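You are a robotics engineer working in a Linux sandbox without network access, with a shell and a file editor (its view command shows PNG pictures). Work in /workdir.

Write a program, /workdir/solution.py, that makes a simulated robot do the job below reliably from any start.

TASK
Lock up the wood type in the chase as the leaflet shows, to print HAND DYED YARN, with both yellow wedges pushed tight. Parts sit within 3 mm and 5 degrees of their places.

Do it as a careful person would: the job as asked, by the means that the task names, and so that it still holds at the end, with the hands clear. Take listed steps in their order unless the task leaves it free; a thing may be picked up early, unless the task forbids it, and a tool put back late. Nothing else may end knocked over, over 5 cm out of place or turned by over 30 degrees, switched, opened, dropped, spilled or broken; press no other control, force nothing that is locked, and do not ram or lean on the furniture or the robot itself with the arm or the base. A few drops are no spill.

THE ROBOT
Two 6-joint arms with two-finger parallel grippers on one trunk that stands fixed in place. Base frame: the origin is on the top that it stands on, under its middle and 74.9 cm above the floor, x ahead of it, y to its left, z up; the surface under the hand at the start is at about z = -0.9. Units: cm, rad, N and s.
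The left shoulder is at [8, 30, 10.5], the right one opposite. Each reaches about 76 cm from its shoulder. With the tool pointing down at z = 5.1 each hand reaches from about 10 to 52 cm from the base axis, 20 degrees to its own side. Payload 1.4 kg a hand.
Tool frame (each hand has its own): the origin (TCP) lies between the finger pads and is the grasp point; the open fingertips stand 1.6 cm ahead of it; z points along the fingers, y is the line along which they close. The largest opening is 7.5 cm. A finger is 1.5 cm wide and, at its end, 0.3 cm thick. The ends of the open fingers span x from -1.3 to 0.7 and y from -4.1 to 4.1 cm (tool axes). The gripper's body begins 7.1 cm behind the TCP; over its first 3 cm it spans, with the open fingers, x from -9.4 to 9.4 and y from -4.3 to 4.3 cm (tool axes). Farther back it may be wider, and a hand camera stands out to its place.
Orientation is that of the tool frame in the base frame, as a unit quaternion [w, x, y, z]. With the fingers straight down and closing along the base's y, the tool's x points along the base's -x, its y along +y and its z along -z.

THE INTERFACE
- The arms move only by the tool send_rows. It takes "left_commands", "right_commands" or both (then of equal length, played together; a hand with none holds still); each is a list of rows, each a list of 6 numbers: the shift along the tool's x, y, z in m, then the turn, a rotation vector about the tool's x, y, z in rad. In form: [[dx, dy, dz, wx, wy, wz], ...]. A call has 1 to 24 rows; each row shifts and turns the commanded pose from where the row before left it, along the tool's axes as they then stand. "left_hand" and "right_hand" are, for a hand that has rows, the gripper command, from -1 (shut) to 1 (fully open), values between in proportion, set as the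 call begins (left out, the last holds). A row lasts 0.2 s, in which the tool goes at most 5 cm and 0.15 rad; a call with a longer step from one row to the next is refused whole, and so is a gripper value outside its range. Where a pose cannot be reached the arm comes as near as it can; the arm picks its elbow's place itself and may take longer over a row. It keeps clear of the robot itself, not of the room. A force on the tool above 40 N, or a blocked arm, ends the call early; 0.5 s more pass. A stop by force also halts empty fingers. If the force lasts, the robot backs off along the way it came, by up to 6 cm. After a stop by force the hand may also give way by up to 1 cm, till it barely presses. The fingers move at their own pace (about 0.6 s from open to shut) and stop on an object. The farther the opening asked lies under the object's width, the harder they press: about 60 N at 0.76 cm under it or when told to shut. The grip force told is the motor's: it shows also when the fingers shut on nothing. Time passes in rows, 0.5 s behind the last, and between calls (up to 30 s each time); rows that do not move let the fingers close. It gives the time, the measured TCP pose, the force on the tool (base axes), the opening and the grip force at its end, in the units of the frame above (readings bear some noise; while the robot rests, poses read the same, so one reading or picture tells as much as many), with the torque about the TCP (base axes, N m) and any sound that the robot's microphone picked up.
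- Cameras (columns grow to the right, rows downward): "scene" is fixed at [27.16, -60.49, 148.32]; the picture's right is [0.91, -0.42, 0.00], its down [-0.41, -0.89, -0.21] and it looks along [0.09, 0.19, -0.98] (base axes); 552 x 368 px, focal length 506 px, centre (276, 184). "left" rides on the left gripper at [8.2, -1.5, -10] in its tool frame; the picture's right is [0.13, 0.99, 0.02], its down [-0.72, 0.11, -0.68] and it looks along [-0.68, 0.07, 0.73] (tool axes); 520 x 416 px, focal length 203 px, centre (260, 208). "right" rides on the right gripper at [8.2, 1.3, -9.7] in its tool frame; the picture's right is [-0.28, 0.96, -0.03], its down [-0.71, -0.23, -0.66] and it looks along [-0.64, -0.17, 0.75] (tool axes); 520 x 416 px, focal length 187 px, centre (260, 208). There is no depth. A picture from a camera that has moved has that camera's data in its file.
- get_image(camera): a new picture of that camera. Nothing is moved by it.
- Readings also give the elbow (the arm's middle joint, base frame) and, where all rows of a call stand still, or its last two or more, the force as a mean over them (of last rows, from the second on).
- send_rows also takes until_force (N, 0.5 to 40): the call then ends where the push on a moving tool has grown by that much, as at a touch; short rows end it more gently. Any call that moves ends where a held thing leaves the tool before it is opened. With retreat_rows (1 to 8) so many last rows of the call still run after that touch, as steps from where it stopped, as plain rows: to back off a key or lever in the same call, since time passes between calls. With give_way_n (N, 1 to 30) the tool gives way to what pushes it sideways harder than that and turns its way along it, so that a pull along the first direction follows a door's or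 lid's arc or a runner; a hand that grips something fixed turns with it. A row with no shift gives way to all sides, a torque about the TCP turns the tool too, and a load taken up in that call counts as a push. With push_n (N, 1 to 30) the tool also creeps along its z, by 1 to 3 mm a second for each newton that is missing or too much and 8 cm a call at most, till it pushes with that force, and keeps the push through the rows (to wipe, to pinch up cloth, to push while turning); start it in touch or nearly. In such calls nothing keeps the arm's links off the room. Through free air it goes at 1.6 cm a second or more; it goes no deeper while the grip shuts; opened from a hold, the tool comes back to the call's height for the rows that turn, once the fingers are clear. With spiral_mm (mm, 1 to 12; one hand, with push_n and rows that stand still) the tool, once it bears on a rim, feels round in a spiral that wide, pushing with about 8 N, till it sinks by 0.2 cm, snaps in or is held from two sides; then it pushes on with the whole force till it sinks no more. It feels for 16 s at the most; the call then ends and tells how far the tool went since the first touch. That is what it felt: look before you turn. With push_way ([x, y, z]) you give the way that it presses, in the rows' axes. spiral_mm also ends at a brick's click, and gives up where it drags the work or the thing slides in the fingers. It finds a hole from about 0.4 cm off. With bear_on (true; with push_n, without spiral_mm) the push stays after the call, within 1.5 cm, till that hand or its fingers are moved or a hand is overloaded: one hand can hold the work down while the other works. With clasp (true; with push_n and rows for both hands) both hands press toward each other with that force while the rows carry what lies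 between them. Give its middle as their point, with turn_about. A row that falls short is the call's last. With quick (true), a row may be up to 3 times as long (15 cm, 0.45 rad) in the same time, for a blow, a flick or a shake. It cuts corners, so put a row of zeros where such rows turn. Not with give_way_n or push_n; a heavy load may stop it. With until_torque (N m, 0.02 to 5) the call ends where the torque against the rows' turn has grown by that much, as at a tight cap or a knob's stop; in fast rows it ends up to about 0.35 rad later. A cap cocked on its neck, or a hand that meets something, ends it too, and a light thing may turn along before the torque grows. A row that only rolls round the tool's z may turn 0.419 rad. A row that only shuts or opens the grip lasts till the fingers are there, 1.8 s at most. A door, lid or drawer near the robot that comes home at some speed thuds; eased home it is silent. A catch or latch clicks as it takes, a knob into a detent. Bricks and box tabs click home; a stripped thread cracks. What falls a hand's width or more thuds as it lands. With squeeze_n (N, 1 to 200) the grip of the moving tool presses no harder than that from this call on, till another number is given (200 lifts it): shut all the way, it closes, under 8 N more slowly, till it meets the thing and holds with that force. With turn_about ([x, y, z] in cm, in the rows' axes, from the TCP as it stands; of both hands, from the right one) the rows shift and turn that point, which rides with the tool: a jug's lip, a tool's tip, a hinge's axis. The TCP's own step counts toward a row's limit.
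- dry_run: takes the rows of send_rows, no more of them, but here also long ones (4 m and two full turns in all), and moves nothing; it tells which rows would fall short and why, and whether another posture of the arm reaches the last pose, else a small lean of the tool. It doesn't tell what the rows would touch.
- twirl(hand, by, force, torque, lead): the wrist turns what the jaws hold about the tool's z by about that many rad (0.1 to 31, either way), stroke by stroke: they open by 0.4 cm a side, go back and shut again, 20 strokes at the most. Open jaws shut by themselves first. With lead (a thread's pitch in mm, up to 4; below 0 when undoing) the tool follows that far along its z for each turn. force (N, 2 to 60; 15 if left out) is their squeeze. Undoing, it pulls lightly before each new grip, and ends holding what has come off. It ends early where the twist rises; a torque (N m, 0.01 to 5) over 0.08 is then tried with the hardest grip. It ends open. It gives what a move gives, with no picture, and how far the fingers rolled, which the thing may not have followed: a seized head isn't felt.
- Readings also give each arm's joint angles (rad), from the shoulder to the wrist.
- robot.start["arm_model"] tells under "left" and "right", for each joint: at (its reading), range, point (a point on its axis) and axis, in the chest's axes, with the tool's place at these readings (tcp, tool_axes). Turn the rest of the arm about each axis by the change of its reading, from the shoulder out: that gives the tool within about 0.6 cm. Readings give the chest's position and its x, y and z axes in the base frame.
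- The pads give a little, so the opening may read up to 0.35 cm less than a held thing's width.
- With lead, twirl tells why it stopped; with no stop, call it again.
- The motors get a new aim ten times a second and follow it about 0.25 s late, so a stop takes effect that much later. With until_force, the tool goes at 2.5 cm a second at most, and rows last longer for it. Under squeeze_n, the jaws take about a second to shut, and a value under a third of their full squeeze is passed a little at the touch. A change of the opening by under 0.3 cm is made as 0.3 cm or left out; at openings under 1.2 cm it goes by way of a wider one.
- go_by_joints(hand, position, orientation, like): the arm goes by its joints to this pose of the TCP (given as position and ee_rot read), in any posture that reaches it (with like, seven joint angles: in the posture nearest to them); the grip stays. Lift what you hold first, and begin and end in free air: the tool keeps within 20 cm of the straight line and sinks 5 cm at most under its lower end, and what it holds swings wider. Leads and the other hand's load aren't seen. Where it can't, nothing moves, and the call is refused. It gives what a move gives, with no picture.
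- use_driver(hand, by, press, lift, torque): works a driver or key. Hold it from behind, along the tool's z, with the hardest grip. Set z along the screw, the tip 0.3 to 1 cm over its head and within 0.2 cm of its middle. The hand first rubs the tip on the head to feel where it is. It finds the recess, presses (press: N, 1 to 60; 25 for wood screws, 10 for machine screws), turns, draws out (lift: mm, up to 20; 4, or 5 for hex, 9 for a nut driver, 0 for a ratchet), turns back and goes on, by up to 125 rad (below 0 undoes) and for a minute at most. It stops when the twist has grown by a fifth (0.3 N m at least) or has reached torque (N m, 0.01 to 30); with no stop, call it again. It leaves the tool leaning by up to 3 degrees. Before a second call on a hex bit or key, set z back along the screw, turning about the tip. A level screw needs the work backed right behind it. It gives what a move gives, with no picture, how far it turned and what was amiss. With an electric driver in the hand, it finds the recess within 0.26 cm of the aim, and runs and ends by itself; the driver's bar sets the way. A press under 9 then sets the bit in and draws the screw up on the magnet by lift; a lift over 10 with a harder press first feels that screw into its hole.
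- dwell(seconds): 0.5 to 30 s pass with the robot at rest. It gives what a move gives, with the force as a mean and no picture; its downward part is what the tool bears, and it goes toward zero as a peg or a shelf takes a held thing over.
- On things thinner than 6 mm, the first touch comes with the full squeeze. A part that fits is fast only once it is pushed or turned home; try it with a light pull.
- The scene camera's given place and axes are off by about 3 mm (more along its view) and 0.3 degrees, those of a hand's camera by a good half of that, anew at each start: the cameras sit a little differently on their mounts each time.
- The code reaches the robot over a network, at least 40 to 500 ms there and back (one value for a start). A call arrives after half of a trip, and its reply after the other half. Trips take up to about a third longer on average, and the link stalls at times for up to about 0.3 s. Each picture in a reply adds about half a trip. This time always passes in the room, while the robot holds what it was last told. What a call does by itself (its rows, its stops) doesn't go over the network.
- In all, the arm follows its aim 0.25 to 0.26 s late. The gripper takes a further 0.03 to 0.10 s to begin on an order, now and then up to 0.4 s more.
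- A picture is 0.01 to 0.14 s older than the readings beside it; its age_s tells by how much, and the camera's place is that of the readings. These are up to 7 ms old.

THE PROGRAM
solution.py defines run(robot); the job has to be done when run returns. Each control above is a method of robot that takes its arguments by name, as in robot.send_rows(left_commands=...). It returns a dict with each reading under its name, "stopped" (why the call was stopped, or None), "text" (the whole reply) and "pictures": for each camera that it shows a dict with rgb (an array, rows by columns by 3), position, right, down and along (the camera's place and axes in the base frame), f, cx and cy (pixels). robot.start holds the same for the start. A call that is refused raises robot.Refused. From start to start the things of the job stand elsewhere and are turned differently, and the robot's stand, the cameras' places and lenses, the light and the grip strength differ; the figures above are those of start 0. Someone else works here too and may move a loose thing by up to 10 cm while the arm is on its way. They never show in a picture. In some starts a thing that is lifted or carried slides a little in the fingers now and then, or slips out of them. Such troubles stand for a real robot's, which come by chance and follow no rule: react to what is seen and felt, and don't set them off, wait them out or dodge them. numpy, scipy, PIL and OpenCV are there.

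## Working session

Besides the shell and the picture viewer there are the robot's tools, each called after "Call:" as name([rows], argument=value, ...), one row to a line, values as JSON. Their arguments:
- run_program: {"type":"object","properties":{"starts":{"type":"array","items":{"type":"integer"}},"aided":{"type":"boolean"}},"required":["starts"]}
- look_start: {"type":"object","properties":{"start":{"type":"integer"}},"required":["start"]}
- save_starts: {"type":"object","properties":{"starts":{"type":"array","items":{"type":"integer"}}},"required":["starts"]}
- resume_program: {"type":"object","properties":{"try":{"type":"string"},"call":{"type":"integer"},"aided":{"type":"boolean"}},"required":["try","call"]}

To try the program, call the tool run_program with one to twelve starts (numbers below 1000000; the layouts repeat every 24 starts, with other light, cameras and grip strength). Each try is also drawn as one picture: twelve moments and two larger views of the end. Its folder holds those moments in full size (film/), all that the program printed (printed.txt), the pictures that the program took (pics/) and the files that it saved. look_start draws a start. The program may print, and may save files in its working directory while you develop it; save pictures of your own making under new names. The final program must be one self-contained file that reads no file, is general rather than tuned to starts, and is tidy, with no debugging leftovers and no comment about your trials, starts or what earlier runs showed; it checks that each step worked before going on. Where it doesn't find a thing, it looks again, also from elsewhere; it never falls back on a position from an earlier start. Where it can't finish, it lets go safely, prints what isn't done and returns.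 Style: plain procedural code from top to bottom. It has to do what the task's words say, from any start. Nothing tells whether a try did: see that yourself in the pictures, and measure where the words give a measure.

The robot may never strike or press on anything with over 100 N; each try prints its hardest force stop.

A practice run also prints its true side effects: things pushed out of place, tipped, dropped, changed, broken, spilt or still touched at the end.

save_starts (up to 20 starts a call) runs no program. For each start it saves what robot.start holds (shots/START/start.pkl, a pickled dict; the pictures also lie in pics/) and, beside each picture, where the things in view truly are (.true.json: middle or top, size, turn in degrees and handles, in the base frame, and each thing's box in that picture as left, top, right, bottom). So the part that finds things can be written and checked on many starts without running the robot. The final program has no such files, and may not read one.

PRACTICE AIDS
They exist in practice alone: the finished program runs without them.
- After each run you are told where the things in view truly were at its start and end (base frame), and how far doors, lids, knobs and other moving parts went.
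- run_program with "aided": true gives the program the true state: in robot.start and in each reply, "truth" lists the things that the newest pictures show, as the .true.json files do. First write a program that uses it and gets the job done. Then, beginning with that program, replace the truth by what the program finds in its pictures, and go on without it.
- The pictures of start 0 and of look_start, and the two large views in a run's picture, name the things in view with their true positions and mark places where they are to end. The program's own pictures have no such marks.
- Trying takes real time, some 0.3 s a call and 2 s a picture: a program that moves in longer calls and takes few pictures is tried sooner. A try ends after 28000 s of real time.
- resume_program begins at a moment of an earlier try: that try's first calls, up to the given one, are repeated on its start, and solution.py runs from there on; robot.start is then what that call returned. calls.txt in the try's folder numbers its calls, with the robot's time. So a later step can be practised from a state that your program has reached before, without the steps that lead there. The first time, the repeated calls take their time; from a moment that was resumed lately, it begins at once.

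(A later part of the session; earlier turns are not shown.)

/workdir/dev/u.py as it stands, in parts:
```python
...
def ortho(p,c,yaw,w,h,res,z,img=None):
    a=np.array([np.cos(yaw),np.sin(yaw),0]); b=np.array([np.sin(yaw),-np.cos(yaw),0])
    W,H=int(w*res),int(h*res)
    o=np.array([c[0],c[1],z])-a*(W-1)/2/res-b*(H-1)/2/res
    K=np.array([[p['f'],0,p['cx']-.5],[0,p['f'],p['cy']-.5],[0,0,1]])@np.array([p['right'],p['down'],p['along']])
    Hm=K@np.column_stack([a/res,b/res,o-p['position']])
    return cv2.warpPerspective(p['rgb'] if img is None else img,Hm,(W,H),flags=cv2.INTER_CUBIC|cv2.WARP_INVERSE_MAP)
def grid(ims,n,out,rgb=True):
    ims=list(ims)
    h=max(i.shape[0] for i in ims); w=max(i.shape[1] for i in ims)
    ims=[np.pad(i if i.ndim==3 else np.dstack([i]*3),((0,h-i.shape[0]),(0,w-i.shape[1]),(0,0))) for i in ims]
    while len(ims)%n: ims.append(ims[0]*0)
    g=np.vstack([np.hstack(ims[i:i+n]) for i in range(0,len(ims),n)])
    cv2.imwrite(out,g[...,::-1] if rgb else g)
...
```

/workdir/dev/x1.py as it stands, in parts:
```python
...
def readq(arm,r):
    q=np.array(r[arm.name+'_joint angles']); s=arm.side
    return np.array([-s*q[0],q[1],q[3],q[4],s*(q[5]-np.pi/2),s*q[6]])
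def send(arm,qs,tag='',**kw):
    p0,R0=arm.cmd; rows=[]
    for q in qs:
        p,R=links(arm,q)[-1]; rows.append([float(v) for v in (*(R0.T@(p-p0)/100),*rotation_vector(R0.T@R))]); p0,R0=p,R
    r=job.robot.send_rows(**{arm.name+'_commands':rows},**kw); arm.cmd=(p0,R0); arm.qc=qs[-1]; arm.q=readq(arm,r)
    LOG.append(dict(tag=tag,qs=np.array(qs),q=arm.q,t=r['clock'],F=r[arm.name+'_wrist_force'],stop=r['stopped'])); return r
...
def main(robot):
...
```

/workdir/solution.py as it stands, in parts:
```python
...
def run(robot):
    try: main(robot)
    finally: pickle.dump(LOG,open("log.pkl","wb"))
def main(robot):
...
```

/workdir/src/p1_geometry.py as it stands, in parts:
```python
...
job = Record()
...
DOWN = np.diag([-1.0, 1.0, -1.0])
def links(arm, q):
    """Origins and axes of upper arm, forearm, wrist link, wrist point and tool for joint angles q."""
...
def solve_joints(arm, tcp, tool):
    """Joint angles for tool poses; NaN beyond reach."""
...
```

Call:
run_program(starts=[0,24], aided=true)

```text
start 0: the program ran to its end; ended at 250 s after 99 calls; force stops 0; side effects: none; picture: runs/010_start0/film.png
truly, at the start (base frame, cm): iron chase middle [44.9, -22.7, 0.0], turned -31.0 degrees; letter n block middle [66.8, -18.4, 0.3], turned -104.0 degrees; letter a block middle [42.6, -3.5, 0.3], turned 3.0 degrees; letter h block middle [35.4, -7.1, 0.3], turned 16.0 degrees; furniture strip middle [57.6, -28.7, 0.0], turned 60.0 degrees; letter d block middle [31.1, -36.2, 0.3], turned -168.0 degrees; letter e block middle [63.8, -51.5, 0.3], turned 160.0 degrees; letter y block middle [34.2, 0.5, 0.3], turned -32.0 degrees; letter d block middle [13.4, 2.3, 0.3], turned 54.0 degrees; furniture strip middle [36.1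, -44.9, 0.0], turned 42.0 degrees; letter n block middle [10.6, -15.4, 0.3], turned 86.0 degrees; letter r block middle [20.5, -38.3, 0.3], turned 10.0 degrees; letter a block middle [28.7, -13.4, 0.3], turned 54.0 degrees; letter y block middle [76.2, -25.7, 0.3], turned -38.0 degrees; dark taper stick middle [63.6, -33.3, 0.0], turned 54.0 degrees; red taper stick middle [77.7, -38.7, 0.0], turned 51.0 degrees
truly, at the end (base frame, cm): iron chase middle [44.9, -22.7, 0.0], turned -31.0 degrees; letter d block middle [15.0, -24.6, 0.3], turned 140.0 degrees; letter n block middle [66.8, -18.4, 0.3], turned -104.0 degrees; letter a block middle [42.6, -3.5, 0.3], turned 3.0 degrees; letter h block middle [35.4, -7.1, 0.3], turned 16.0 degrees; furniture strip middle [57.6, -28.7, 0.0], turned 60.0 degrees; letter d block middle [31.1, -36.2, 0.3], turned -168.0 degrees; letter e block middle [63.8, -51.5, 0.3], turned 160.0 degrees; letter y block middle [34.2, 0.5, 0.3], turned -32.0 degrees; letter d block middle [13.4, 2.3, 0.3], turned 54.0 degrees; furniture strip middle [36.1, -44.9, 0.0], turned 42.0 degrees; letter n block middle [10.6, -15.4, 0.3], turned 86.0 degrees; letter r block middle [20.5, -38.3, 0.3], turned 10.0 degrees; letter a block middle [28.7, -13.4, 0.3], turned 54.0 degrees; letter y block middle [76.2, -25.7, 0.3], turned -38.0 degrees; dark taper stick middle [63.6, -33.3, 0.0], turned 54.0 degrees

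start 24: the program ran to its end; ended at 245 s after 99 calls; force stops 0; side effects: none; picture: runs/010_start24/film.png
truly, at the start (base frame, cm): iron chase middle [44.9, -22.7, 0.0], turned -31.0 degrees; letter n block middle [66.8, -18.4, 0.3], turned -104.0 degrees; letter a block middle [42.6, -3.5, 0.3], turned 3.0 degrees; letter h block middle [35.4, -7.1, 0.3], turned 16.0 degrees; furniture strip middle [57.6, -28.7, 0.0], turned 60.0 degrees; letter d block middle [31.1, -36.2, 0.3], turned -168.0 degrees; letter e block middle [63.8, -51.5, 0.3], turned 160.0 degrees; letter y block middle [34.2, 0.5, 0.3], turned -32.0 degrees; letter d block middle [13.4, 2.3, 0.3], turned 54.0 degrees; furniture strip middle [36.1, -44.9, 0.0], turned 42.0 degrees; letter n block middle [10.6, -15.4, 0.3], turned 86.0 degrees; letter r block middle [20.5, -38.3, 0.3], turned 10.0 degrees; letter y block middle [76.2, -25.7, 0.3], turned -38.0 degrees; dark taper stick middle [63.6, -33.3, 0.0], turned 54.0 degrees; red taper stick middle [77.7, -38.7, 0.0], turned 51.0 degrees; wedge quoin middle [23.8, -26.3, 0.2], turned 176.0 degrees
truly, at the end (base frame, cm): iron chase middle [44.9, -22.7, 0.0], turned -31.0 degrees; letter d block middle [15.0, -24.6, 0.3], turned 140.0 degrees; letter n block middle [66.8, -18.4, 0.3], turned -104.0 degrees; letter a block middle [42.6, -3.5, 0.3], turned 3.0 degrees; letter h block middle [35.4, -7.1, 0.3], turned 16.0 degrees; furniture strip middle [57.6, -28.7, 0.0], turned 60.0 degrees; letter d block middle [31.1, -36.2, 0.3], turned -168.0 degrees; letter e block middle [63.8, -51.5, 0.3], turned 160.0 degrees; letter y block middle [34.2, 0.5, 0.3], turned -32.0 degrees; letter d block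 middle [13.4, 2.3, 0.3], turned 54.0 degrees; furniture strip middle [36.1, -44.9, 0.0], turned 42.0 degrees; letter n block middle [10.6, -15.4, 0.3], turned 86.0 degrees; letter r block middle [20.5, -38.3, 0.3], turned 10.0 degrees; letter a block middle [28.7, -13.4, 0.3], turned 54.0 degrees; letter y block middle [76.2, -25.7, 0.3], turned -38.0 degrees; dark taper stick middle [63.6, -33.3, 0.0], turned 54.0 degrees
```

```bash
cd /workdir && cat > /tmp/a.py <<'E'
exec(open('src/p1_geometry.py').read())
import pickle
np.set_printoptions(precision=2,suppress=True,linewidth=160)
arm=Record(name='right',side=-1,base=np.array([6,-30,10.48]))
for s in(0,24):
    L=pickle.load(open(f'runs/010_start{s}/log.pkl','rb'))
    E={}
    for i,l in enumerate(L):
        if 'g' not in l: continue
        e=links(arm,l['q'])[-1][0]-links(arm,l['g'])[-1][0]
        E.setdefault(l['tag'],[]).append(np.r_[e,np.degrees(l['q']-l['g'])])
        if s==0 and i<22: print(l['tag'],np.degrees(l['g']-L[i-1]['q']),np.degrees(l['q']-l['g']),e,l['F'])
    for k in E: print(k,np.sqrt(np.mean(np.square(E[k]),0)))
    for tag in('fine0','fine1'):
      print(tag,'signed',np.degrees(np.sum([(l['q']-l['g'])*l['s'] for l in L if l['tag']==tag],0)/np.sum([abs(l['s']) for l in L if l['tag']==tag],0)))
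    print([np.degrees(L[i]['mid']) for i in(30,64,97)])
E
python /tmp/a.py
```

```text
fine0 [ 1.19 -0.48 -0.77 -0.04 -0.39  0.36] [ 0.07  0.13 -0.03  0.04 -0.01 -0.13] [-0.    0.04 -0.05] [0.8, -0.6, 0.6]
fine1 [-0.07 -0.13  0.03 -0.04  0.01  0.13] [ 0.01  0.08 -0.03  0.04 -0.01  0.15] [-0.   -0.01 -0.02] [1.1, -0.3, 0.9]
fine2 [-0.01 -0.08  0.03 -0.04  0.01 -0.15] [ 0.01  0.08 -0.03  0.04 -0.01  0.15] [-0.   -0.01 -0.02] [1.5, -0.4, 1.1]
dwell [-0.01 -0.08  0.03 -0.04  0.01 -0.15] [ 0.01  0.08 -0.03  0.04 -0.01  0.15] [-0.   -0.01 -0.02] [1.6, 0.0, 0.1]
fine0 [-2.34  0.35 -1.1   0.67  0.01  1.24] [ 0.1  -0.29  0.3  -0.32 -0.01 -0.04] [0.01 0.05 0.01] [-0.5, 0.1, 0.1]
fine1 [-0.1   0.29 -0.3   0.32  0.01  0.04] [ 0.05  0.22 -0.27  0.25 -0.01 -0.04] [0.02 0.02 0.01] [-0.2, 0.6, 0.6]
fine2 [-0.05 -0.22  0.27 -0.25  0.01  0.04] [ 0.05 -0.07  0.18 -0.15 -0.01  0.07] [-0.02  0.02 -0.05] [-0.9, 0.9, -0.2]
fine0 [ 0.74 -0.36  0.46 -0.06  0.01 -1.77] [-0.4   0.25 -0.23  0.06 -0.01  0.05] [ 0.05 -0.22 -0.04] [3.8, 0.0, 1.5]
fine1 [ 0.4  -0.25  0.23 -0.06  0.01 -0.05] [-0.17  0.25 -0.23  0.06 -0.01  0.05] [ 0.07 -0.1  -0.04] [-1.1, 0.1, 0.3]
fine2 [ 0.17 -0.25  0.23 -0.06  0.01 -0.05] [ 0.    0.14 -0.06  0.17  0.1   0.05] [-0.05  0.03 -0.03] [-1.4, -0.3, -1.4]
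fine0 [ 0.06 -0.89  2.27 -1.63 -0.1  -0.34] [ 0.05 -0.2   0.08  0.31 -0.01 -0.18] [-0.16  0.05  0.09] [0.3, -0.6, -0.2]
fine1 [-0.05  0.2  -0.08 -0.31  0.01  0.18] [ 0.05 -0.2  -0.03 -0.2  -0.01  0.05] [0.11 0.01 0.09] [-0.4, 0.3, 1.0]
fine2 [-0.05  0.2   0.03  0.2   0.01 -0.05] [ 0.05  0.03 -0.03  0.03 -0.01  0.05] [ 0.01  0.02 -0.  ] [-0.1, 0.2, 0.3]
fine0 [ 0.   -0.17  0.23 -0.08  0.01  2.62] [-0.    0.06  0.17 -0.15 -0.01  0.19] [-0.02 -0.02 -0.1 ] [3.3, -1.0, 1.2]
fine1 [ 0.   -0.06 -0.17  0.15  0.01 -0.19] [-0.   -0.06  0.17  0.08 -0.01  0.07] [-0.11 -0.   -0.03] [4.9, -0.5, 0.9]
fine2 [ 0.    0.06 -0.17 -0.08  0.01 -0.07] [-0.   -0.06  0.17 -0.15 -0.01 -0.22] [-0.02  0.01 -0.05] [2.6, -0.4, 0.4]
fine0 [-1.07  1.08 -0.63 -0.41  0.01 -1.24] [ 0.5  -0.16 -0.17  0.41 -0.01  0.03] [-0.06  0.26  0.17] [2.8, 0.7, 0.6]
fine1 [-0.5   0.16  0.17 -0.41  0.01 -0.03] [ 0.1  -0.05  0.35 -0.16 -0.01  0.03] [-0.09  0.05 -0.11] [-0.9, 0.3, -2.5]
fine2 [-0.1   0.05 -0.35  0.16  0.01 -0.03] [-0.13 -0.05 -0.17 -0.16 -0.01  0.03] [ 0.14 -0.09  0.07] [0.4, -0.2, 0.0]
dwell [ 0.13  0.05  0.17  0.16  0.01 -0.03] [-0.13 -0.05 -0.17 -0.05 -0.01  0.03] [ 0.09 -0.09  0.08] [-0.1, -0.7, -0.9]
fine0 [ 0.85 -0.78  0.29  0.76  0.01 -2.36] [-0.22 -0.13 -0.   -0.47 -0.01  0.24] [ 0.19 -0.15  0.03] [-1.4, -0.3, -1.2]
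fine0 [0.11 0.12 0.19 0.24 0.29 0.2  0.28 0.11 0.17]
fine1 [0.09 0.06 0.11 0.11 0.17 0.2  0.15 0.08 0.12]
fine2 [0.06 0.07 0.08 0.08 0.18 0.16 0.15 0.06 0.1 ]
dwell [0.07 0.04 0.07 0.14 0.14 0.1  0.14 0.07 0.15]
fine0 signed [-0.15 -0.1  -0.01 -0.23 -0.02 -0.07]
fine1 signed [-0.08 -0.02  0.13  0.05 -0.06  0.08]
[array([-0.09, -0.03, -0.12, -0.12,  0.03, -0.11]), array([ 0.1 , -0.04, -0.07, -0.05, -0.05,  0.16]), array([ 0.12, -0.02, -0.16,  0.13, -0.03, -0.24])]
fine0 [0.13 0.12 0.22 0.23 0.35 0.21 0.24 0.12 0.2 ]
fine1 [0.09 0.06 0.12 0.11 0.26 0.16 0.14 0.06 0.13]
fine2 [0.08 0.06 0.1  0.09 0.24 0.26 0.15 0.05 0.11]
dwell [0.06 0.06 0.12 0.06 0.2  0.27 0.2  0.04 0.14]
fine0 signed [-0.17 -0.08 -0.04 -0.17 -0.08 -0.07]
fine1 signed [-0.08  0.04  0.01 -0.04 -0.07  0.01]
[array([-0.17, -0.39, -0.21, -0.06, -0.11,  0.07]), array([ 0.02,  0.08, -0.36,  0.31,  0.13,  0.12]), array([ 0.11,  0.29, -0.21,  0.33,  0.02, -0.14])]
```

```bash
cd /workdir && python - <<'E'
s=open('dev/x1.py').read().split('def main')[0]
s+='''def main(robot):
    job.robot=robot; r=robot.start
    arm=Record(name='right',side=-1,base=np.array([6,-30,10.48]))
    arm.q=arm.qc=readq(arm,r); arm.cmd=links(arm,arm.q)[-1]
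    def go(p,R=DOWN,n=6,hold=2,**kw):
        g=solve_joints(arm,np.array(p,float),R); r=send(arm,list(np.linspace(arm.qc,g,n+1)[1:])+[g]*hold,**kw); show(p,r); return r
    def show(p,r): print(np.array(p),'read',r['right_position'],'dq',np.degrees(arm.q-arm.qc).round(1),'F',r['right_wrist_force'],r['stopped'] or '',file=out)
    out=open('out.txt','w')
    go([44,-23,4],right_hand=-1)
    r=go([44,-23,-1.5],n=12,until_force=8); print(r['text'][-300:],file=out)
    z=r['right_position'][2]
    r=robot.send_rows(right_commands=[[0,0,-.02,0,0,0]]*2+[[0]*6]*3); show([0],r)
    r=robot.send_rows(right_commands=[[0,0,.01,0,0,0]]*2+[[0]*6]*3); show([0],r)
    r=robot.go_by_joints(hand='right',position=[44,-23,5],orientation=[0,0,1,0]); arm.qc=solve_joints(arm,np.array([44,-23,5.]),DOWN); arm.cmd=links(arm,arm.qc)[-1]; arm.q=readq(arm,r); show([1],r)
    for h in (1,.5,0,-.5,-1,0,.9): go([44,-23,z+h],n=3)
    for x in (50,52,53,54,55,56,57,58,59,52,44): go([x,-23-(x-44)*.6,z+.9],n=4)
    print(robot.get_image(camera='scene')['truth'][0],file=out)
    for y in (5,7,8,9,10,11,12,13,14,5): go([44-y*.6,-23-y,z+.9],n=4)
    go([44,-23,9])
    print(robot.get_image(camera='scene')['truth'][0],file=out)
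    for rows in ([[0,0,0.01,0,0,0]],[[.1,0,0,0,0,0]]*4,[[-.1,0,0,0,0,0]]*3): print(robot.dry_run(right_commands=rows),file=out)
    r=robot.send_rows(right_commands=[[-.04,0,0,0,0,0]]*5); print(r['text'][:300],'...',r['text'][-300:],file=out); show([2],r)
    r=robot.send_rows(right_commands=[[.04,0,0,0,0,0]]*5); show([2],r)
    out.close()
'''
open('dev/x2.py','w').write(s)
E
cat src/p1_geometry.py dev/x2.py > solution.py
```

```text
(no output)
```

Call:
run_program(starts=[0], aided=true)

```text
start 0: the program crashed; ended at 25 s after 14 calls; force stops 0; side effects: tf chase is still touched; picture: runs/011_start0/film.png
truly, at the start (base frame, cm): iron chase middle [44.9, -22.7, 0.0], turned -31.0 degrees; letter n block middle [66.8, -18.4, 0.3], turned -104.0 degrees; letter a block middle [42.6, -3.5, 0.3], turned 3.0 degrees; letter h block middle [35.4, -7.1, 0.3], turned 16.0 degrees; furniture strip middle [57.6, -28.7, 0.0], turned 60.0 degrees; letter d block middle [31.1, -36.2, 0.3], turned -168.0 degrees; letter e block middle [63.8, -51.5, 0.3], turned 160.0 degrees; letter y block middle [34.2, 0.5, 0.3], turned -32.0 degrees; letter d block middle [13.4, 2.3, 0.3], turned 54.0 degrees; furniture strip middle [36.1, -44.9, 0.0], turned 42.0 degrees; letter n block middle [10.6, -15.4, 0.3], turned 86.0 degrees; letter r block middle [20.5, -38.3, 0.3], turned 10.0 degrees; letter a block middle [28.7, -13.4, 0.3], turned 54.0 degrees; letter y block middle [76.2, -25.7, 0.3], turned -38.0 degrees; dark taper stick middle [63.6, -33.3, 0.0], turned 54.0 degrees; red taper stick middle [77.7, -38.7, 0.0], turned 51.0 degrees
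truly, at the end (base frame, cm): iron chase middle [44.9, -22.7, 0.0], turned -31.0 degrees; letter n block middle [66.8, -18.4, 0.3], turned -104.0 degrees; letter a block middle [42.6, -3.5, 0.3], turned 3.0 degrees; letter h block middle [35.4, -7.1, 0.3], turned 16.0 degrees; furniture strip middle [57.6, -28.7, 0.0], turned 60.0 degrees; letter d block middle [31.1, -36.2, 0.3], turned -168.0 degrees; letter e block middle [63.8, -51.5, 0.3], turned 160.0 degrees; letter y block middle [34.2, 0.5, 0.3], turned -32.0 degrees; letter d block middle [13.4, 2.3, 0.3], turned 54.0 degrees; furniture strip middle [36.1, -44.9, 0.0], turned 42.0 degrees; letter n block middle [10.6, -15.4, 0.3], turned 86.0 degrees; letter r block middle [20.5, -38.3, 0.3], turned 10.0 degrees; letter a block middle [28.7, -13.4, 0.3], turned 54.0 degrees; letter y block middle [76.2, -25.7, 0.3], turned -38.0 degrees; dark taper stick middle [63.6, -33.3, 0.0], turned 54.0 degrees; red taper stick middle [77.7, -38.7, 0.0], turned 51.0 degrees
  r = _umath_linalg.det(a, signature=signature)
Traceback (most recent call last):
  File "solution.py", line 98, in run
    try: main(robot)
         ~~~~^^^^^^^
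  File "solution.py", line 115, in main
    for x in (50,52,53,54,55,56,57,58,59,52,44): go([x,-23-(x-44)*.6,z+.9],n=4)
                                                 ~~^^^^^^^^^^^^^^^^^^^^^^^^^^^^
  File "solution.py", line 105, in go
    g=solve_joints(arm,np.array(p,float),R); r=send(arm,list(np.linspace(arm.qc,g,n+1)[1:])+[g]*hold,**kw); show(p,r); return r
                                               ~~~~^^^^^^^^^^^^^^^^^^^^^^^^^^^^^^^^^^^^^^^^^^^^^^^^^^^^^^^
  File "solution.py", line 94, in send
    p,R=links(arm,q)[-1]; rows.append([float(v) for v in (*(R0.T@(p-p0)/100),*rotation_vector(R0.T@R))]); p0,R0=p,R
                                                                              ~~~~~~~~~~~~~~~^^^^^^^^
  File "solution.py", line 35, in rotation_vector
    return Rotation.from_matrix(matrix).as_rotvec()
           ~~~~~~~~~~~~~~~~~~~~^^^^^^^^
  File "scipy/spatial/transform/_rotation.pyx", line 1159, in scipy.spatial.transform._rotation.Rotation.from_matrix
numpy.linalg.LinAlgError: SVD did not converge
```

```bash
cd /workdir && cut -c1-900 runs/011_start0/out.txt
```

```text
[ 44 -23   4] read [43.99, -22.95, 4.75] dq [-0.2 -0.9 -0.3  0.6  0.7  0.5] F [0.3, -0.2, 0.5] 
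[ 44.  -23.   -1.5] read [43.96, -22.97, 1.35] dq [-0.2 -2.1 -3.2  5.1  0.6  0.5] F [-2.4, -0.6, -0.2] stopped in row 11 (right hand): the force on the tool changed by as much as was asked; the commanded pose now lies on the row's line, as far along as the tool got
bout the tool's z of: [1.92, -2.269]
chest position: [0.01, -0.01, 10.48]
chest axes: [[1.0, 0.0, 0.0], [0.0, 1.0, 0.0], [0.0, 0.0, 1.0]]
stopped in row 11 (right hand): the force on the tool changed by as much as was asked; the commanded pose now lies on the row's line, as far along as the tool got
[0] read [44.06, -23.0, 4.41] dq [-0.2 -2.1 -3.2  5.1  0.6  0.5] F [-0.6, 0.0, -1.4] 
[0] read [44.15, -22.97, 3.37] dq [-0.2 -2.1 -3.2  5.1  0.6  0.5] F [2.5, -0.4, 0.4] 
[1] read [43.73, -23.0, 3.89] dq [-0.2  1.3  0.7 -0.4  0.6  0.5] F [-1.6, -0.4, -2.7] 
[ 44.   -23.     2.35] read [43.91, -23.0, 2.39] dq [-0.2  0.3 -0.5  0.6  0.6  0.5] F [0.9, -0.4, 0.7] 
[ 44.   -23.     1.85] read [43.98, -22.95, 2.11] dq [-0.2  0.  -0.6  0.7  0.6  0.5] F [1.6, 0.0, 0.1] 
[ 44.   -23.     1.35] read [44.01, -23.0, 1.67] dq [-0.2 -0.2 -0.3  0.5  0.5  0.4] F [2.1, -0.1, 0.6] 
[ 44.   -23.     0.85] read [44.07, -23.01, 1.35] dq [-0.2 -0.5 -0.2  0.4  0.5  0.4] F [0.6, 0.0, 0.8] 
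[ 44.   -23.     0.35] read [44.08, -23.01, 1.31] dq [-0.2 -0.8 -0.8  1.2  0.5  0.4] F [1.8, -0.6, 3.8] 
[ 44.   -23.     1.35] read [44.08, -23.01, 1.34] dq [-0.2 -0.2  0.5 -0.6  0.5  0.4] F [-1.4, -1.7, 1.1] 
[ 44.   -23.     2.25] read [44.01, -23.01, 1.74] dq [-0.2  0.2  0.9 -1.2  0.5  0.4] F [-0.4, -0.6, -0.9] 
[ 50.   -26.6    2.25] read [49.98, -26.23, 2.59] dq [ 0.3 -1.3  1.6 -1.1  0.4 -0.3] F [-7.0, 1.3, -0.7] 
[ 52.   -27.8    2.25] read [51.89, -27.27, 2.81] dq [ 0.5 -2.   2.5 -1.3  0.4 -0.4] F [-5.3, 0.4, 0.5] 
```

```bash
cd /workdir && sed -i 's/for x in (50,52,53,54,55,56,57,58,59,52,44)/for x in (39,37,36,35,34,33,32,31,39,44)/; s/    finally: pickle/    except Exception as e: print(repr(e))\n    finally: pickle/; s/\[-300:\]/[-600:]/' dev/x2.py && cat src/p1_geometry.py dev/x2.py > solution.py
```

```text
(no output)
```

Call:
run_program(starts=[0], aided=true)

```text
start 0: the program ran to its end; ended at 66 s after 40 calls; force stops 0; side effects: none; picture: runs/012_start0/film.png
truly, at the start (base frame, cm): iron chase middle [44.9, -22.7, 0.0], turned -31.0 degrees; letter n block middle [66.8, -18.4, 0.3], turned -104.0 degrees; letter a block middle [42.6, -3.5, 0.3], turned 3.0 degrees; letter h block middle [35.4, -7.1, 0.3], turned 16.0 degrees; furniture strip middle [57.6, -28.7, 0.0], turned 60.0 degrees; letter d block middle [31.1, -36.2, 0.3], turned -168.0 degrees; letter e block middle [63.8, -51.5, 0.3], turned 160.0 degrees; letter y block middle [34.2, 0.5, 0.3], turned -32.0 degrees; letter d block middle [13.4, 2.3, 0.3], turned 54.0 degrees; furniture strip middle [36.1, -44.9, 0.0], turned 42.0 degrees; letter n block middle [10.6, -15.4, 0.3], turned 86.0 degrees; letter r block middle [20.5, -38.3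, 0.3], turned 10.0 degrees; letter a block middle [28.7, -13.4, 0.3], turned 54.0 degrees; letter y block middle [76.2, -25.7, 0.3], turned -38.0 degrees; dark taper stick middle [63.6, -33.3, 0.0], turned 54.0 degrees; red taper stick middle [77.7, -38.7, 0.0], turned 51.0 degrees
truly, at the end (base frame, cm): iron chase middle [44.8, -23.1, 0.0], turned -31.0 degrees; letter d block middle [15.0, -24.6, 0.3], turned 140.0 degrees; letter n block middle [66.8, -18.4, 0.3], turned -104.0 degrees; letter a block middle [42.6, -3.5, 0.3], turned 3.0 degrees; letter h block middle [35.4, -7.1, 0.3], turned 16.0 degrees; furniture strip middle [57.6, -28.7, 0.0], turned 60.0 degrees; letter d block middle [31.1, -36.2, 0.3], turned -168.0 degrees; letter e block middle [63.8, -51.5, 0.3], turned 160.0 degrees; letter y block middle [34.2, 0.5, 0.3], turned -32.0 degrees; letter d block middle [13.4, 2.3, 0.3], turned 54.0 degrees; furniture strip middle [36.1, -44.9, 0.0], turned 42.0 degrees; letter r block middle [20.5, -38.3, 0.3], turned 10.0 degrees; letter a block middle [28.7, -13.4, 0.3], turned 54.0 degrees; letter y block middle [76.2, -25.7, 0.3], turned -38.0 degrees; dark taper stick middle [63.6, -33.3, 0.0], turned 54.0 degrees; red taper stick middle [77.7, -38.7, 0.0], turned 51.0 degrees
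```

```bash
cd /workdir && cut -c1-900 runs/012_start0/out.txt | grep -v '^left_'
```

```text
[ 44 -23   4] read [43.96, -23.0, 4.8] dq [-0.3 -0.9 -0.5  0.7  0.7  0.7] F [0.0, -0.2, 0.4] 
[ 44.  -23.   -1.5] read [44.02, -22.98, 1.32] dq [-0.2 -1.8 -3.6  5.2  0.7  0.6] F [-2.3, -0.3, 1.0] stopped in row 11 (right hand): the force on the tool changed by as much as was asked; the commanded pose now lies on the row's line, as far along as the tool got
8, 1.32]
right_ee_rot: [0.0, -0.004, 1.0, 0.006]
right_wrist_force: [-2.3, -0.3, 1.0]
right_wrist_torque: [0.02, 0.02, 0.01]
right_finger_gap: 0.0
right_gripper_force: 41.2
right_joint angles: [0.161, 0.672, 0.0, 1.37, 1.096, 1.559, 0.154]
right_elbow: [24.2, -27.1, 31.2]
right joints allow a turn about the tool's z of: [1.92, -2.269]
chest position: [0.01, -0.01, 10.48]
chest axes: [[1.0, 0.0, 0.0], [0.0, 1.0, 0.0], [0.0, 0.0, 1.0]]
stopped in row 11 (right hand): the force on the tool changed by as much as was asked; the commanded pose now lies on the row's line, as far along as the tool got
[0] read [44.01, -22.99, 4.29] dq [-0.2 -1.8 -3.6  5.2  0.7  0.6] F [0.4, 0.2, -0.8] 
[0] read [44.14, -22.95, 3.33] dq [-0.2 -1.8 -3.6  5.2  0.7  0.6] F [2.7, -0.3, 1.2] 
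[1] read [43.64, -23.04, 3.84] dq [-0.2  1.2  1.1 -0.7  0.5  0.3] F [0.8, -0.4, -1.8] 
[ 44.   -23.     2.32] read [43.94, -23.03, 2.44] dq [-0.2  0.1 -0.4  0.7  0.5  0.3] F [2.5, 0.1, 0.4] 
[ 44.   -23.     1.82] read [43.95, -23.0, 2.12] dq [-0.2 -0.1 -0.4  0.6  0.5  0.3] F [1.1, 0.9, 1.2] 
[ 44.   -23.     1.32] read [44.05, -22.98, 1.79] dq [-0.2 -0.4 -0.5  0.5  0.5  0.3] F [0.8, 0.3, 0.8] 
[ 44.   -23.     0.82] read [44.03, -22.99, 1.42] dq [-0.2 -0.7 -0.3  0.4  0.5  0.3] F [0.8, -1.1, 1.3] 
[ 44.   -23.     0.32] read [44.13, -22.98, 1.32] dq [-0.2 -1.  -0.8  1.   0.5  0.3] F [0.2, -0.1, 2.9] 
[ 44.   -23.     1.32] read [44.12, -22.99, 1.34] dq [-0.2 -0.4  0.6 -0.8  0.5  0.3] F [-0.5, -0.3, 0.6] 
[ 44.   -23.     2.22] read [43.96, -23.02, 1.84] dq [-0.2  0.1  0.8 -0.9  0.5  0.3] F [-1.4, -0.2, -0.5] 
[ 39.   -20.     2.22] read [38.84, -20.03, 1.81] dq [-0.2  1.1 -0.3  0.4  0.6  0.5] F [2.9, 1.8, 0.5] 
[ 37.   -18.8    2.22] read [37.76, -19.37, 1.85] dq [-0.8  1.  -0.6 -0.9 -0.9  0.9] F [4.1, -1.1, 1.0] 
[ 36.   -18.2    2.22] read [37.61, -19.35, 1.86] dq [-1.2  0.8 -0.6 -2.2 -2.7  1.3] F [6.1, -2.4, -0.1] 
[ 35.   -17.6    2.22] read [37.51, -19.34, 1.86] dq [-1.7  1.  -1.  -3.2 -4.5  1.7] F [6.4, -3.9, 0.2] 
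[ 34.   -17.     2.22] read [37.43, -19.28, 1.87] dq [-2.3  0.9 -1.2 -4.5 -6.7  2.2] F [7.7, -6.4, -0.7] 
[ 33.   -16.4    2.22] read [37.38, -19.27, 1.84] dq [-2.8  1.  -1.3 -5.8 -8.7  2.7] F [10.0, -7.2, -1.1] 
[ 32.   -15.8    2.22] read [32.76, -15.86, 2.07] dq [ 0.1  0.3 -0.3 -1.4 -1.2  0.6] F [0.5, -0.1, -0.2] 
[ 31.   -15.2    2.22] read [31.53, -15.45, 1.79] dq [-0.2  1.1 -0.3 -0.8 -1.1  0.4] F [3.0, 0.5, 0.2] 
[ 39.   -20.     2.22] read [35.71, -18.05, 2.43] dq [ 2.  -0.5  2.   3.9  5.2 -1.5] F [-8.5, 4.8, 0.0] 
[ 44.   -23.     2.22] read [43.64, -22.53, 2.47] dq [ 0.3 -0.8  0.8 -0.   1.1 -0.4] F [-4.2, -0.5, -0.1] 
{'name': 'iron chase', 'centre': [44.9, -22.7, 0.0], 'size': [20.4, 21.9, 1.7], 'yaw': -31.0, 'tilt': 0, 'foot_top_z': [-0.9, 0.9]}
[ 41.   -28.     2.22] read [40.79, -27.53, 1.72] dq [ 0.3  1.1 -0.2  0.3  0.9 -0.4] F [3.6, 1.0, 0.6] 
[ 39.8  -30.     2.22] read [39.59, -29.47, 1.81] dq [ 0.4  1.  -0.2  0.5  0.9 -0.6] F [2.7, 0.2, -0.2] 
[ 39.2  -31.     2.22] read [39.41, -29.85, 1.82] dq [ 1.   1.  -0.4 -0.3  1.7 -1.2] F [3.4, 3.4, 0.5] 
[ 38.6  -32.     2.22] read [39.35, -29.92, 1.84] dq [ 1.6  1.  -0.5 -1.2  3.7 -1.9] F [5.7, 4.6, 0.6] 
[ 38.   -33.     2.22] read [39.23, -30.0, 1.82] dq [ 2.1  1.1 -0.8 -2.   5.8 -2.5] F [4.2, 8.0, -0.5] 
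[ 37.4  -34.     2.22] read [39.15, -30.05, 1.8] dq [ 2.8  1.2 -0.7 -2.9  7.9 -3.2] F [5.2, 10.2, -2.1] 
[ 36.8  -35.     2.22] read [39.1, -30.11, 1.8] dq [ 3.3  1.2 -0.7 -4.  10.3 -3.8] F [7.6, 12.6, -2.3] 
[ 36.2  -36.     2.22] read [39.13, -30.79, 2.1] dq [ 3.4  0.8 -0.8 -4.6 11.9 -3.8] F [6.5, 11.7, 1.4] 
[ 35.6  -37.     2.22] read [36.27, -36.6, 1.93] dq [ 0.3  0.6 -0.3 -1.3  1.1 -0.5] F [2.6, 0.1, -0.3] 
[ 41.   -28.     2.22] read [40.79, -28.01, 2.35] dq [-0.1 -1.   1.2 -0.8  0.2  0.4] F [-2.8, -1.1, -0.2] 
[ 44 -23   9] read [44.04, -23.09, 9.13] dq [-0.2 -0.9  1.2 -1.1  0.3  0.5] F [-4.0, -1.3, -1.4] 
{'name': 'iron chase', 'centre': [44.8, -23.1, 0.0], 'size': [20.4, 21.9, 1.7], 'yaw': -31.0, 'tilt': 0, 'foot_top_z': [-0.9, 0.9]}
{'stopped': None, 'text': 'every row is in reach', 'every row is in reach': '', 'truth': [{'name': 'iron chase', 'centre': [44.8, -23.1, 0.0], 'size': [20.4, 21.9, 1.7], 'yaw': -31.0, 'tilt': 0, 'foot_top_z': [-0.9, 0.9]}, {'name': 'letter n block', 'centre': [66.8, -18.4, 0.3], 'size': [3.2, 4.2, 2.3], 'yaw': -104.0, 'tilt': 0, 'foot_top_z': [-0.9, 1.4]}, {'name': 'letter a block', 'centre': [42.6, -3.5, 0.3], 'size': [3.6, 4.2, 2.3], 'yaw': 3.0, 'tilt': 0, 'foot_top_z': [-0.9, 1.4]}, {'name': 'letter h block', 'centre': [35.4, -7.1, 0.3], 'size': [3.3, 4.2, 2.3], 'yaw': 16.0, 'tilt': 0, 'foot_top_z': [-0.9, 1.4]}, {'name': 'furniture strip', 'centre': [57.6, -28.7, 0.0], 'size': [13.4, 1.3, 1.8], 'yaw': 60.0, 'tilt': 0, 'foot_top_z': [-0.9, 0.9]}, {'name': 'letter d block', 'centre': [31.1, -36.2, 0.3], 'size': [3.4, 4.2, 2.3], 'yaw': -168.0, 'tilt': 0, 'foot_top_z': [-0.9, 1.4]}, {'na
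{'stopped': None, 'text': "right hand would fall short: row 4 (row 4: the arm would meet the robot's body; short by 6.0 cm and 0.0 rad; no clear posture reaches the last pose from here)", 'right hand would fall short': "row 4 (row 4: the arm would meet the robot's body; short by 6.0 cm and 0.0 rad; no clear posture reaches the last pose from here)", 'truth': [{'name': 'iron chase', 'centre': [44.8, -23.1, 0.0], 'size': [20.4, 21.9, 1.7], 'yaw': -31.0, 'tilt': 0, 'foot_top_z': [-0.9, 0.9]}, {'name': 'letter n block', 'centre': [66.8, -18.4, 0.3], 'size': [3.2, 4.2, 2.3], 'yaw': -104.0, 'tilt': 0, 'foot_top_z': [-0.9, 1.4]}, {'name': 'letter a block', 'centre': [42.6, -3.5, 0.3], 'size': [3.6, 4.2, 2.3], 'yaw': 3.0, 'tilt': 0, 'foot_top_z': [-0.9, 1.4]}, {'name': 'letter h block', 'centre': [35.4, -7.1, 0.3], 'size': [3.3, 4.2, 2.3], 'yaw': 16.0, 'tilt': 0, 'foot_top_z': [-0.9, 1.4]}, {'na
{'stopped': None, 'text': 'right hand would fall short: row 1, 2, 3 (row 1: joint 4 at its end (1 is at the shoulder); short by 6.1 cm and 0.0 rad; no clear posture reaches the last pose from here)', 'right hand would fall short': 'row 1, 2, 3 (row 1: joint 4 at its end (1 is at the shoulder); short by 6.1 cm and 0.0 rad; no clear posture reaches the last pose from here)', 'truth': [{'name': 'iron chase', 'centre': [44.8, -23.1, 0.0], 'size': [20.4, 21.9, 1.7], 'yaw': -31.0, 'tilt': 0, 'foot_top_z': [-0.9, 0.9]}, {'name': 'letter n block', 'centre': [66.8, -18.4, 0.3], 'size': [3.2, 4.2, 2.3], 'yaw': -104.0, 'tilt': 0, 'foot_top_z': [-0.9, 1.4]}, {'name': 'letter a block', 'centre': [42.6, -3.5, 0.3], 'size': [3.6, 4.2, 2.3], 'yaw': 3.0, 'tilt': 0, 'foot_top_z': [-0.9, 1.4]}, {'name': 'letter h block', 'centre': [35.4, -7.1, 0.3], 'size': [3.3, 4.2, 2.3], 'yaw': 16.0, 'tilt': 0, 'foot_to
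clock: 63.7
right_ee_rot: [0.015, 0.0, 1.0, 0.005]
right_wrist_force: [1.1, 0.8, 0.7]
right_wrist_torque: [0.01, 0.01, -0.06]
right_finger_gap: 0.0
right_gripper_force: 40.9
right_joint angles: [0.155, 0.852, 0.0, 0.719, 1.539, 1.566, 0.154]
right_elbow: [27.6, -26.61, 27.91]
right hand out of reach, approached as far as the arm can: row 2 (row 2: joint 4 at its end (1 is at the shoulder); short by 4.1 cm and 0.0 rad)
right joints allow a turn about the tool's z of: [1.92, -2.269]
chest position: [0.01, -0.01, 10.48]
chest axes: [[1.0, 0.0, 0.0], [0.0, 1.0, 0.0], [0.0, 0.0, 1.0]]
[2] read [48.14, -22.63, 9.71] dq [-0.2 -0.9  1.2 -1.1  0.3  0.5] F [1.1, 0.8, 0.7] 
[2] read [28.15, -22.99, 8.62] dq [-0.2 -0.9  1.2 -1.1  0.3  0.5] F [3.4, 0.4, 1.4] 
```

```bash
cd /workdir
python - <<'E'
import sys; sys.path.insert(0,'dev')
from u import *
ims=[]
for s in range(24,44):
    p=pickle.load(open(f'shots/{s}/start.pkl','rb'))['pictures']['scene']
    ims.append(ortho(p,(30,-8),-np.pi/2,170,120,2.3,0))
grid(ims,4,'v/a.png')
E
```

```text
(no output)
```

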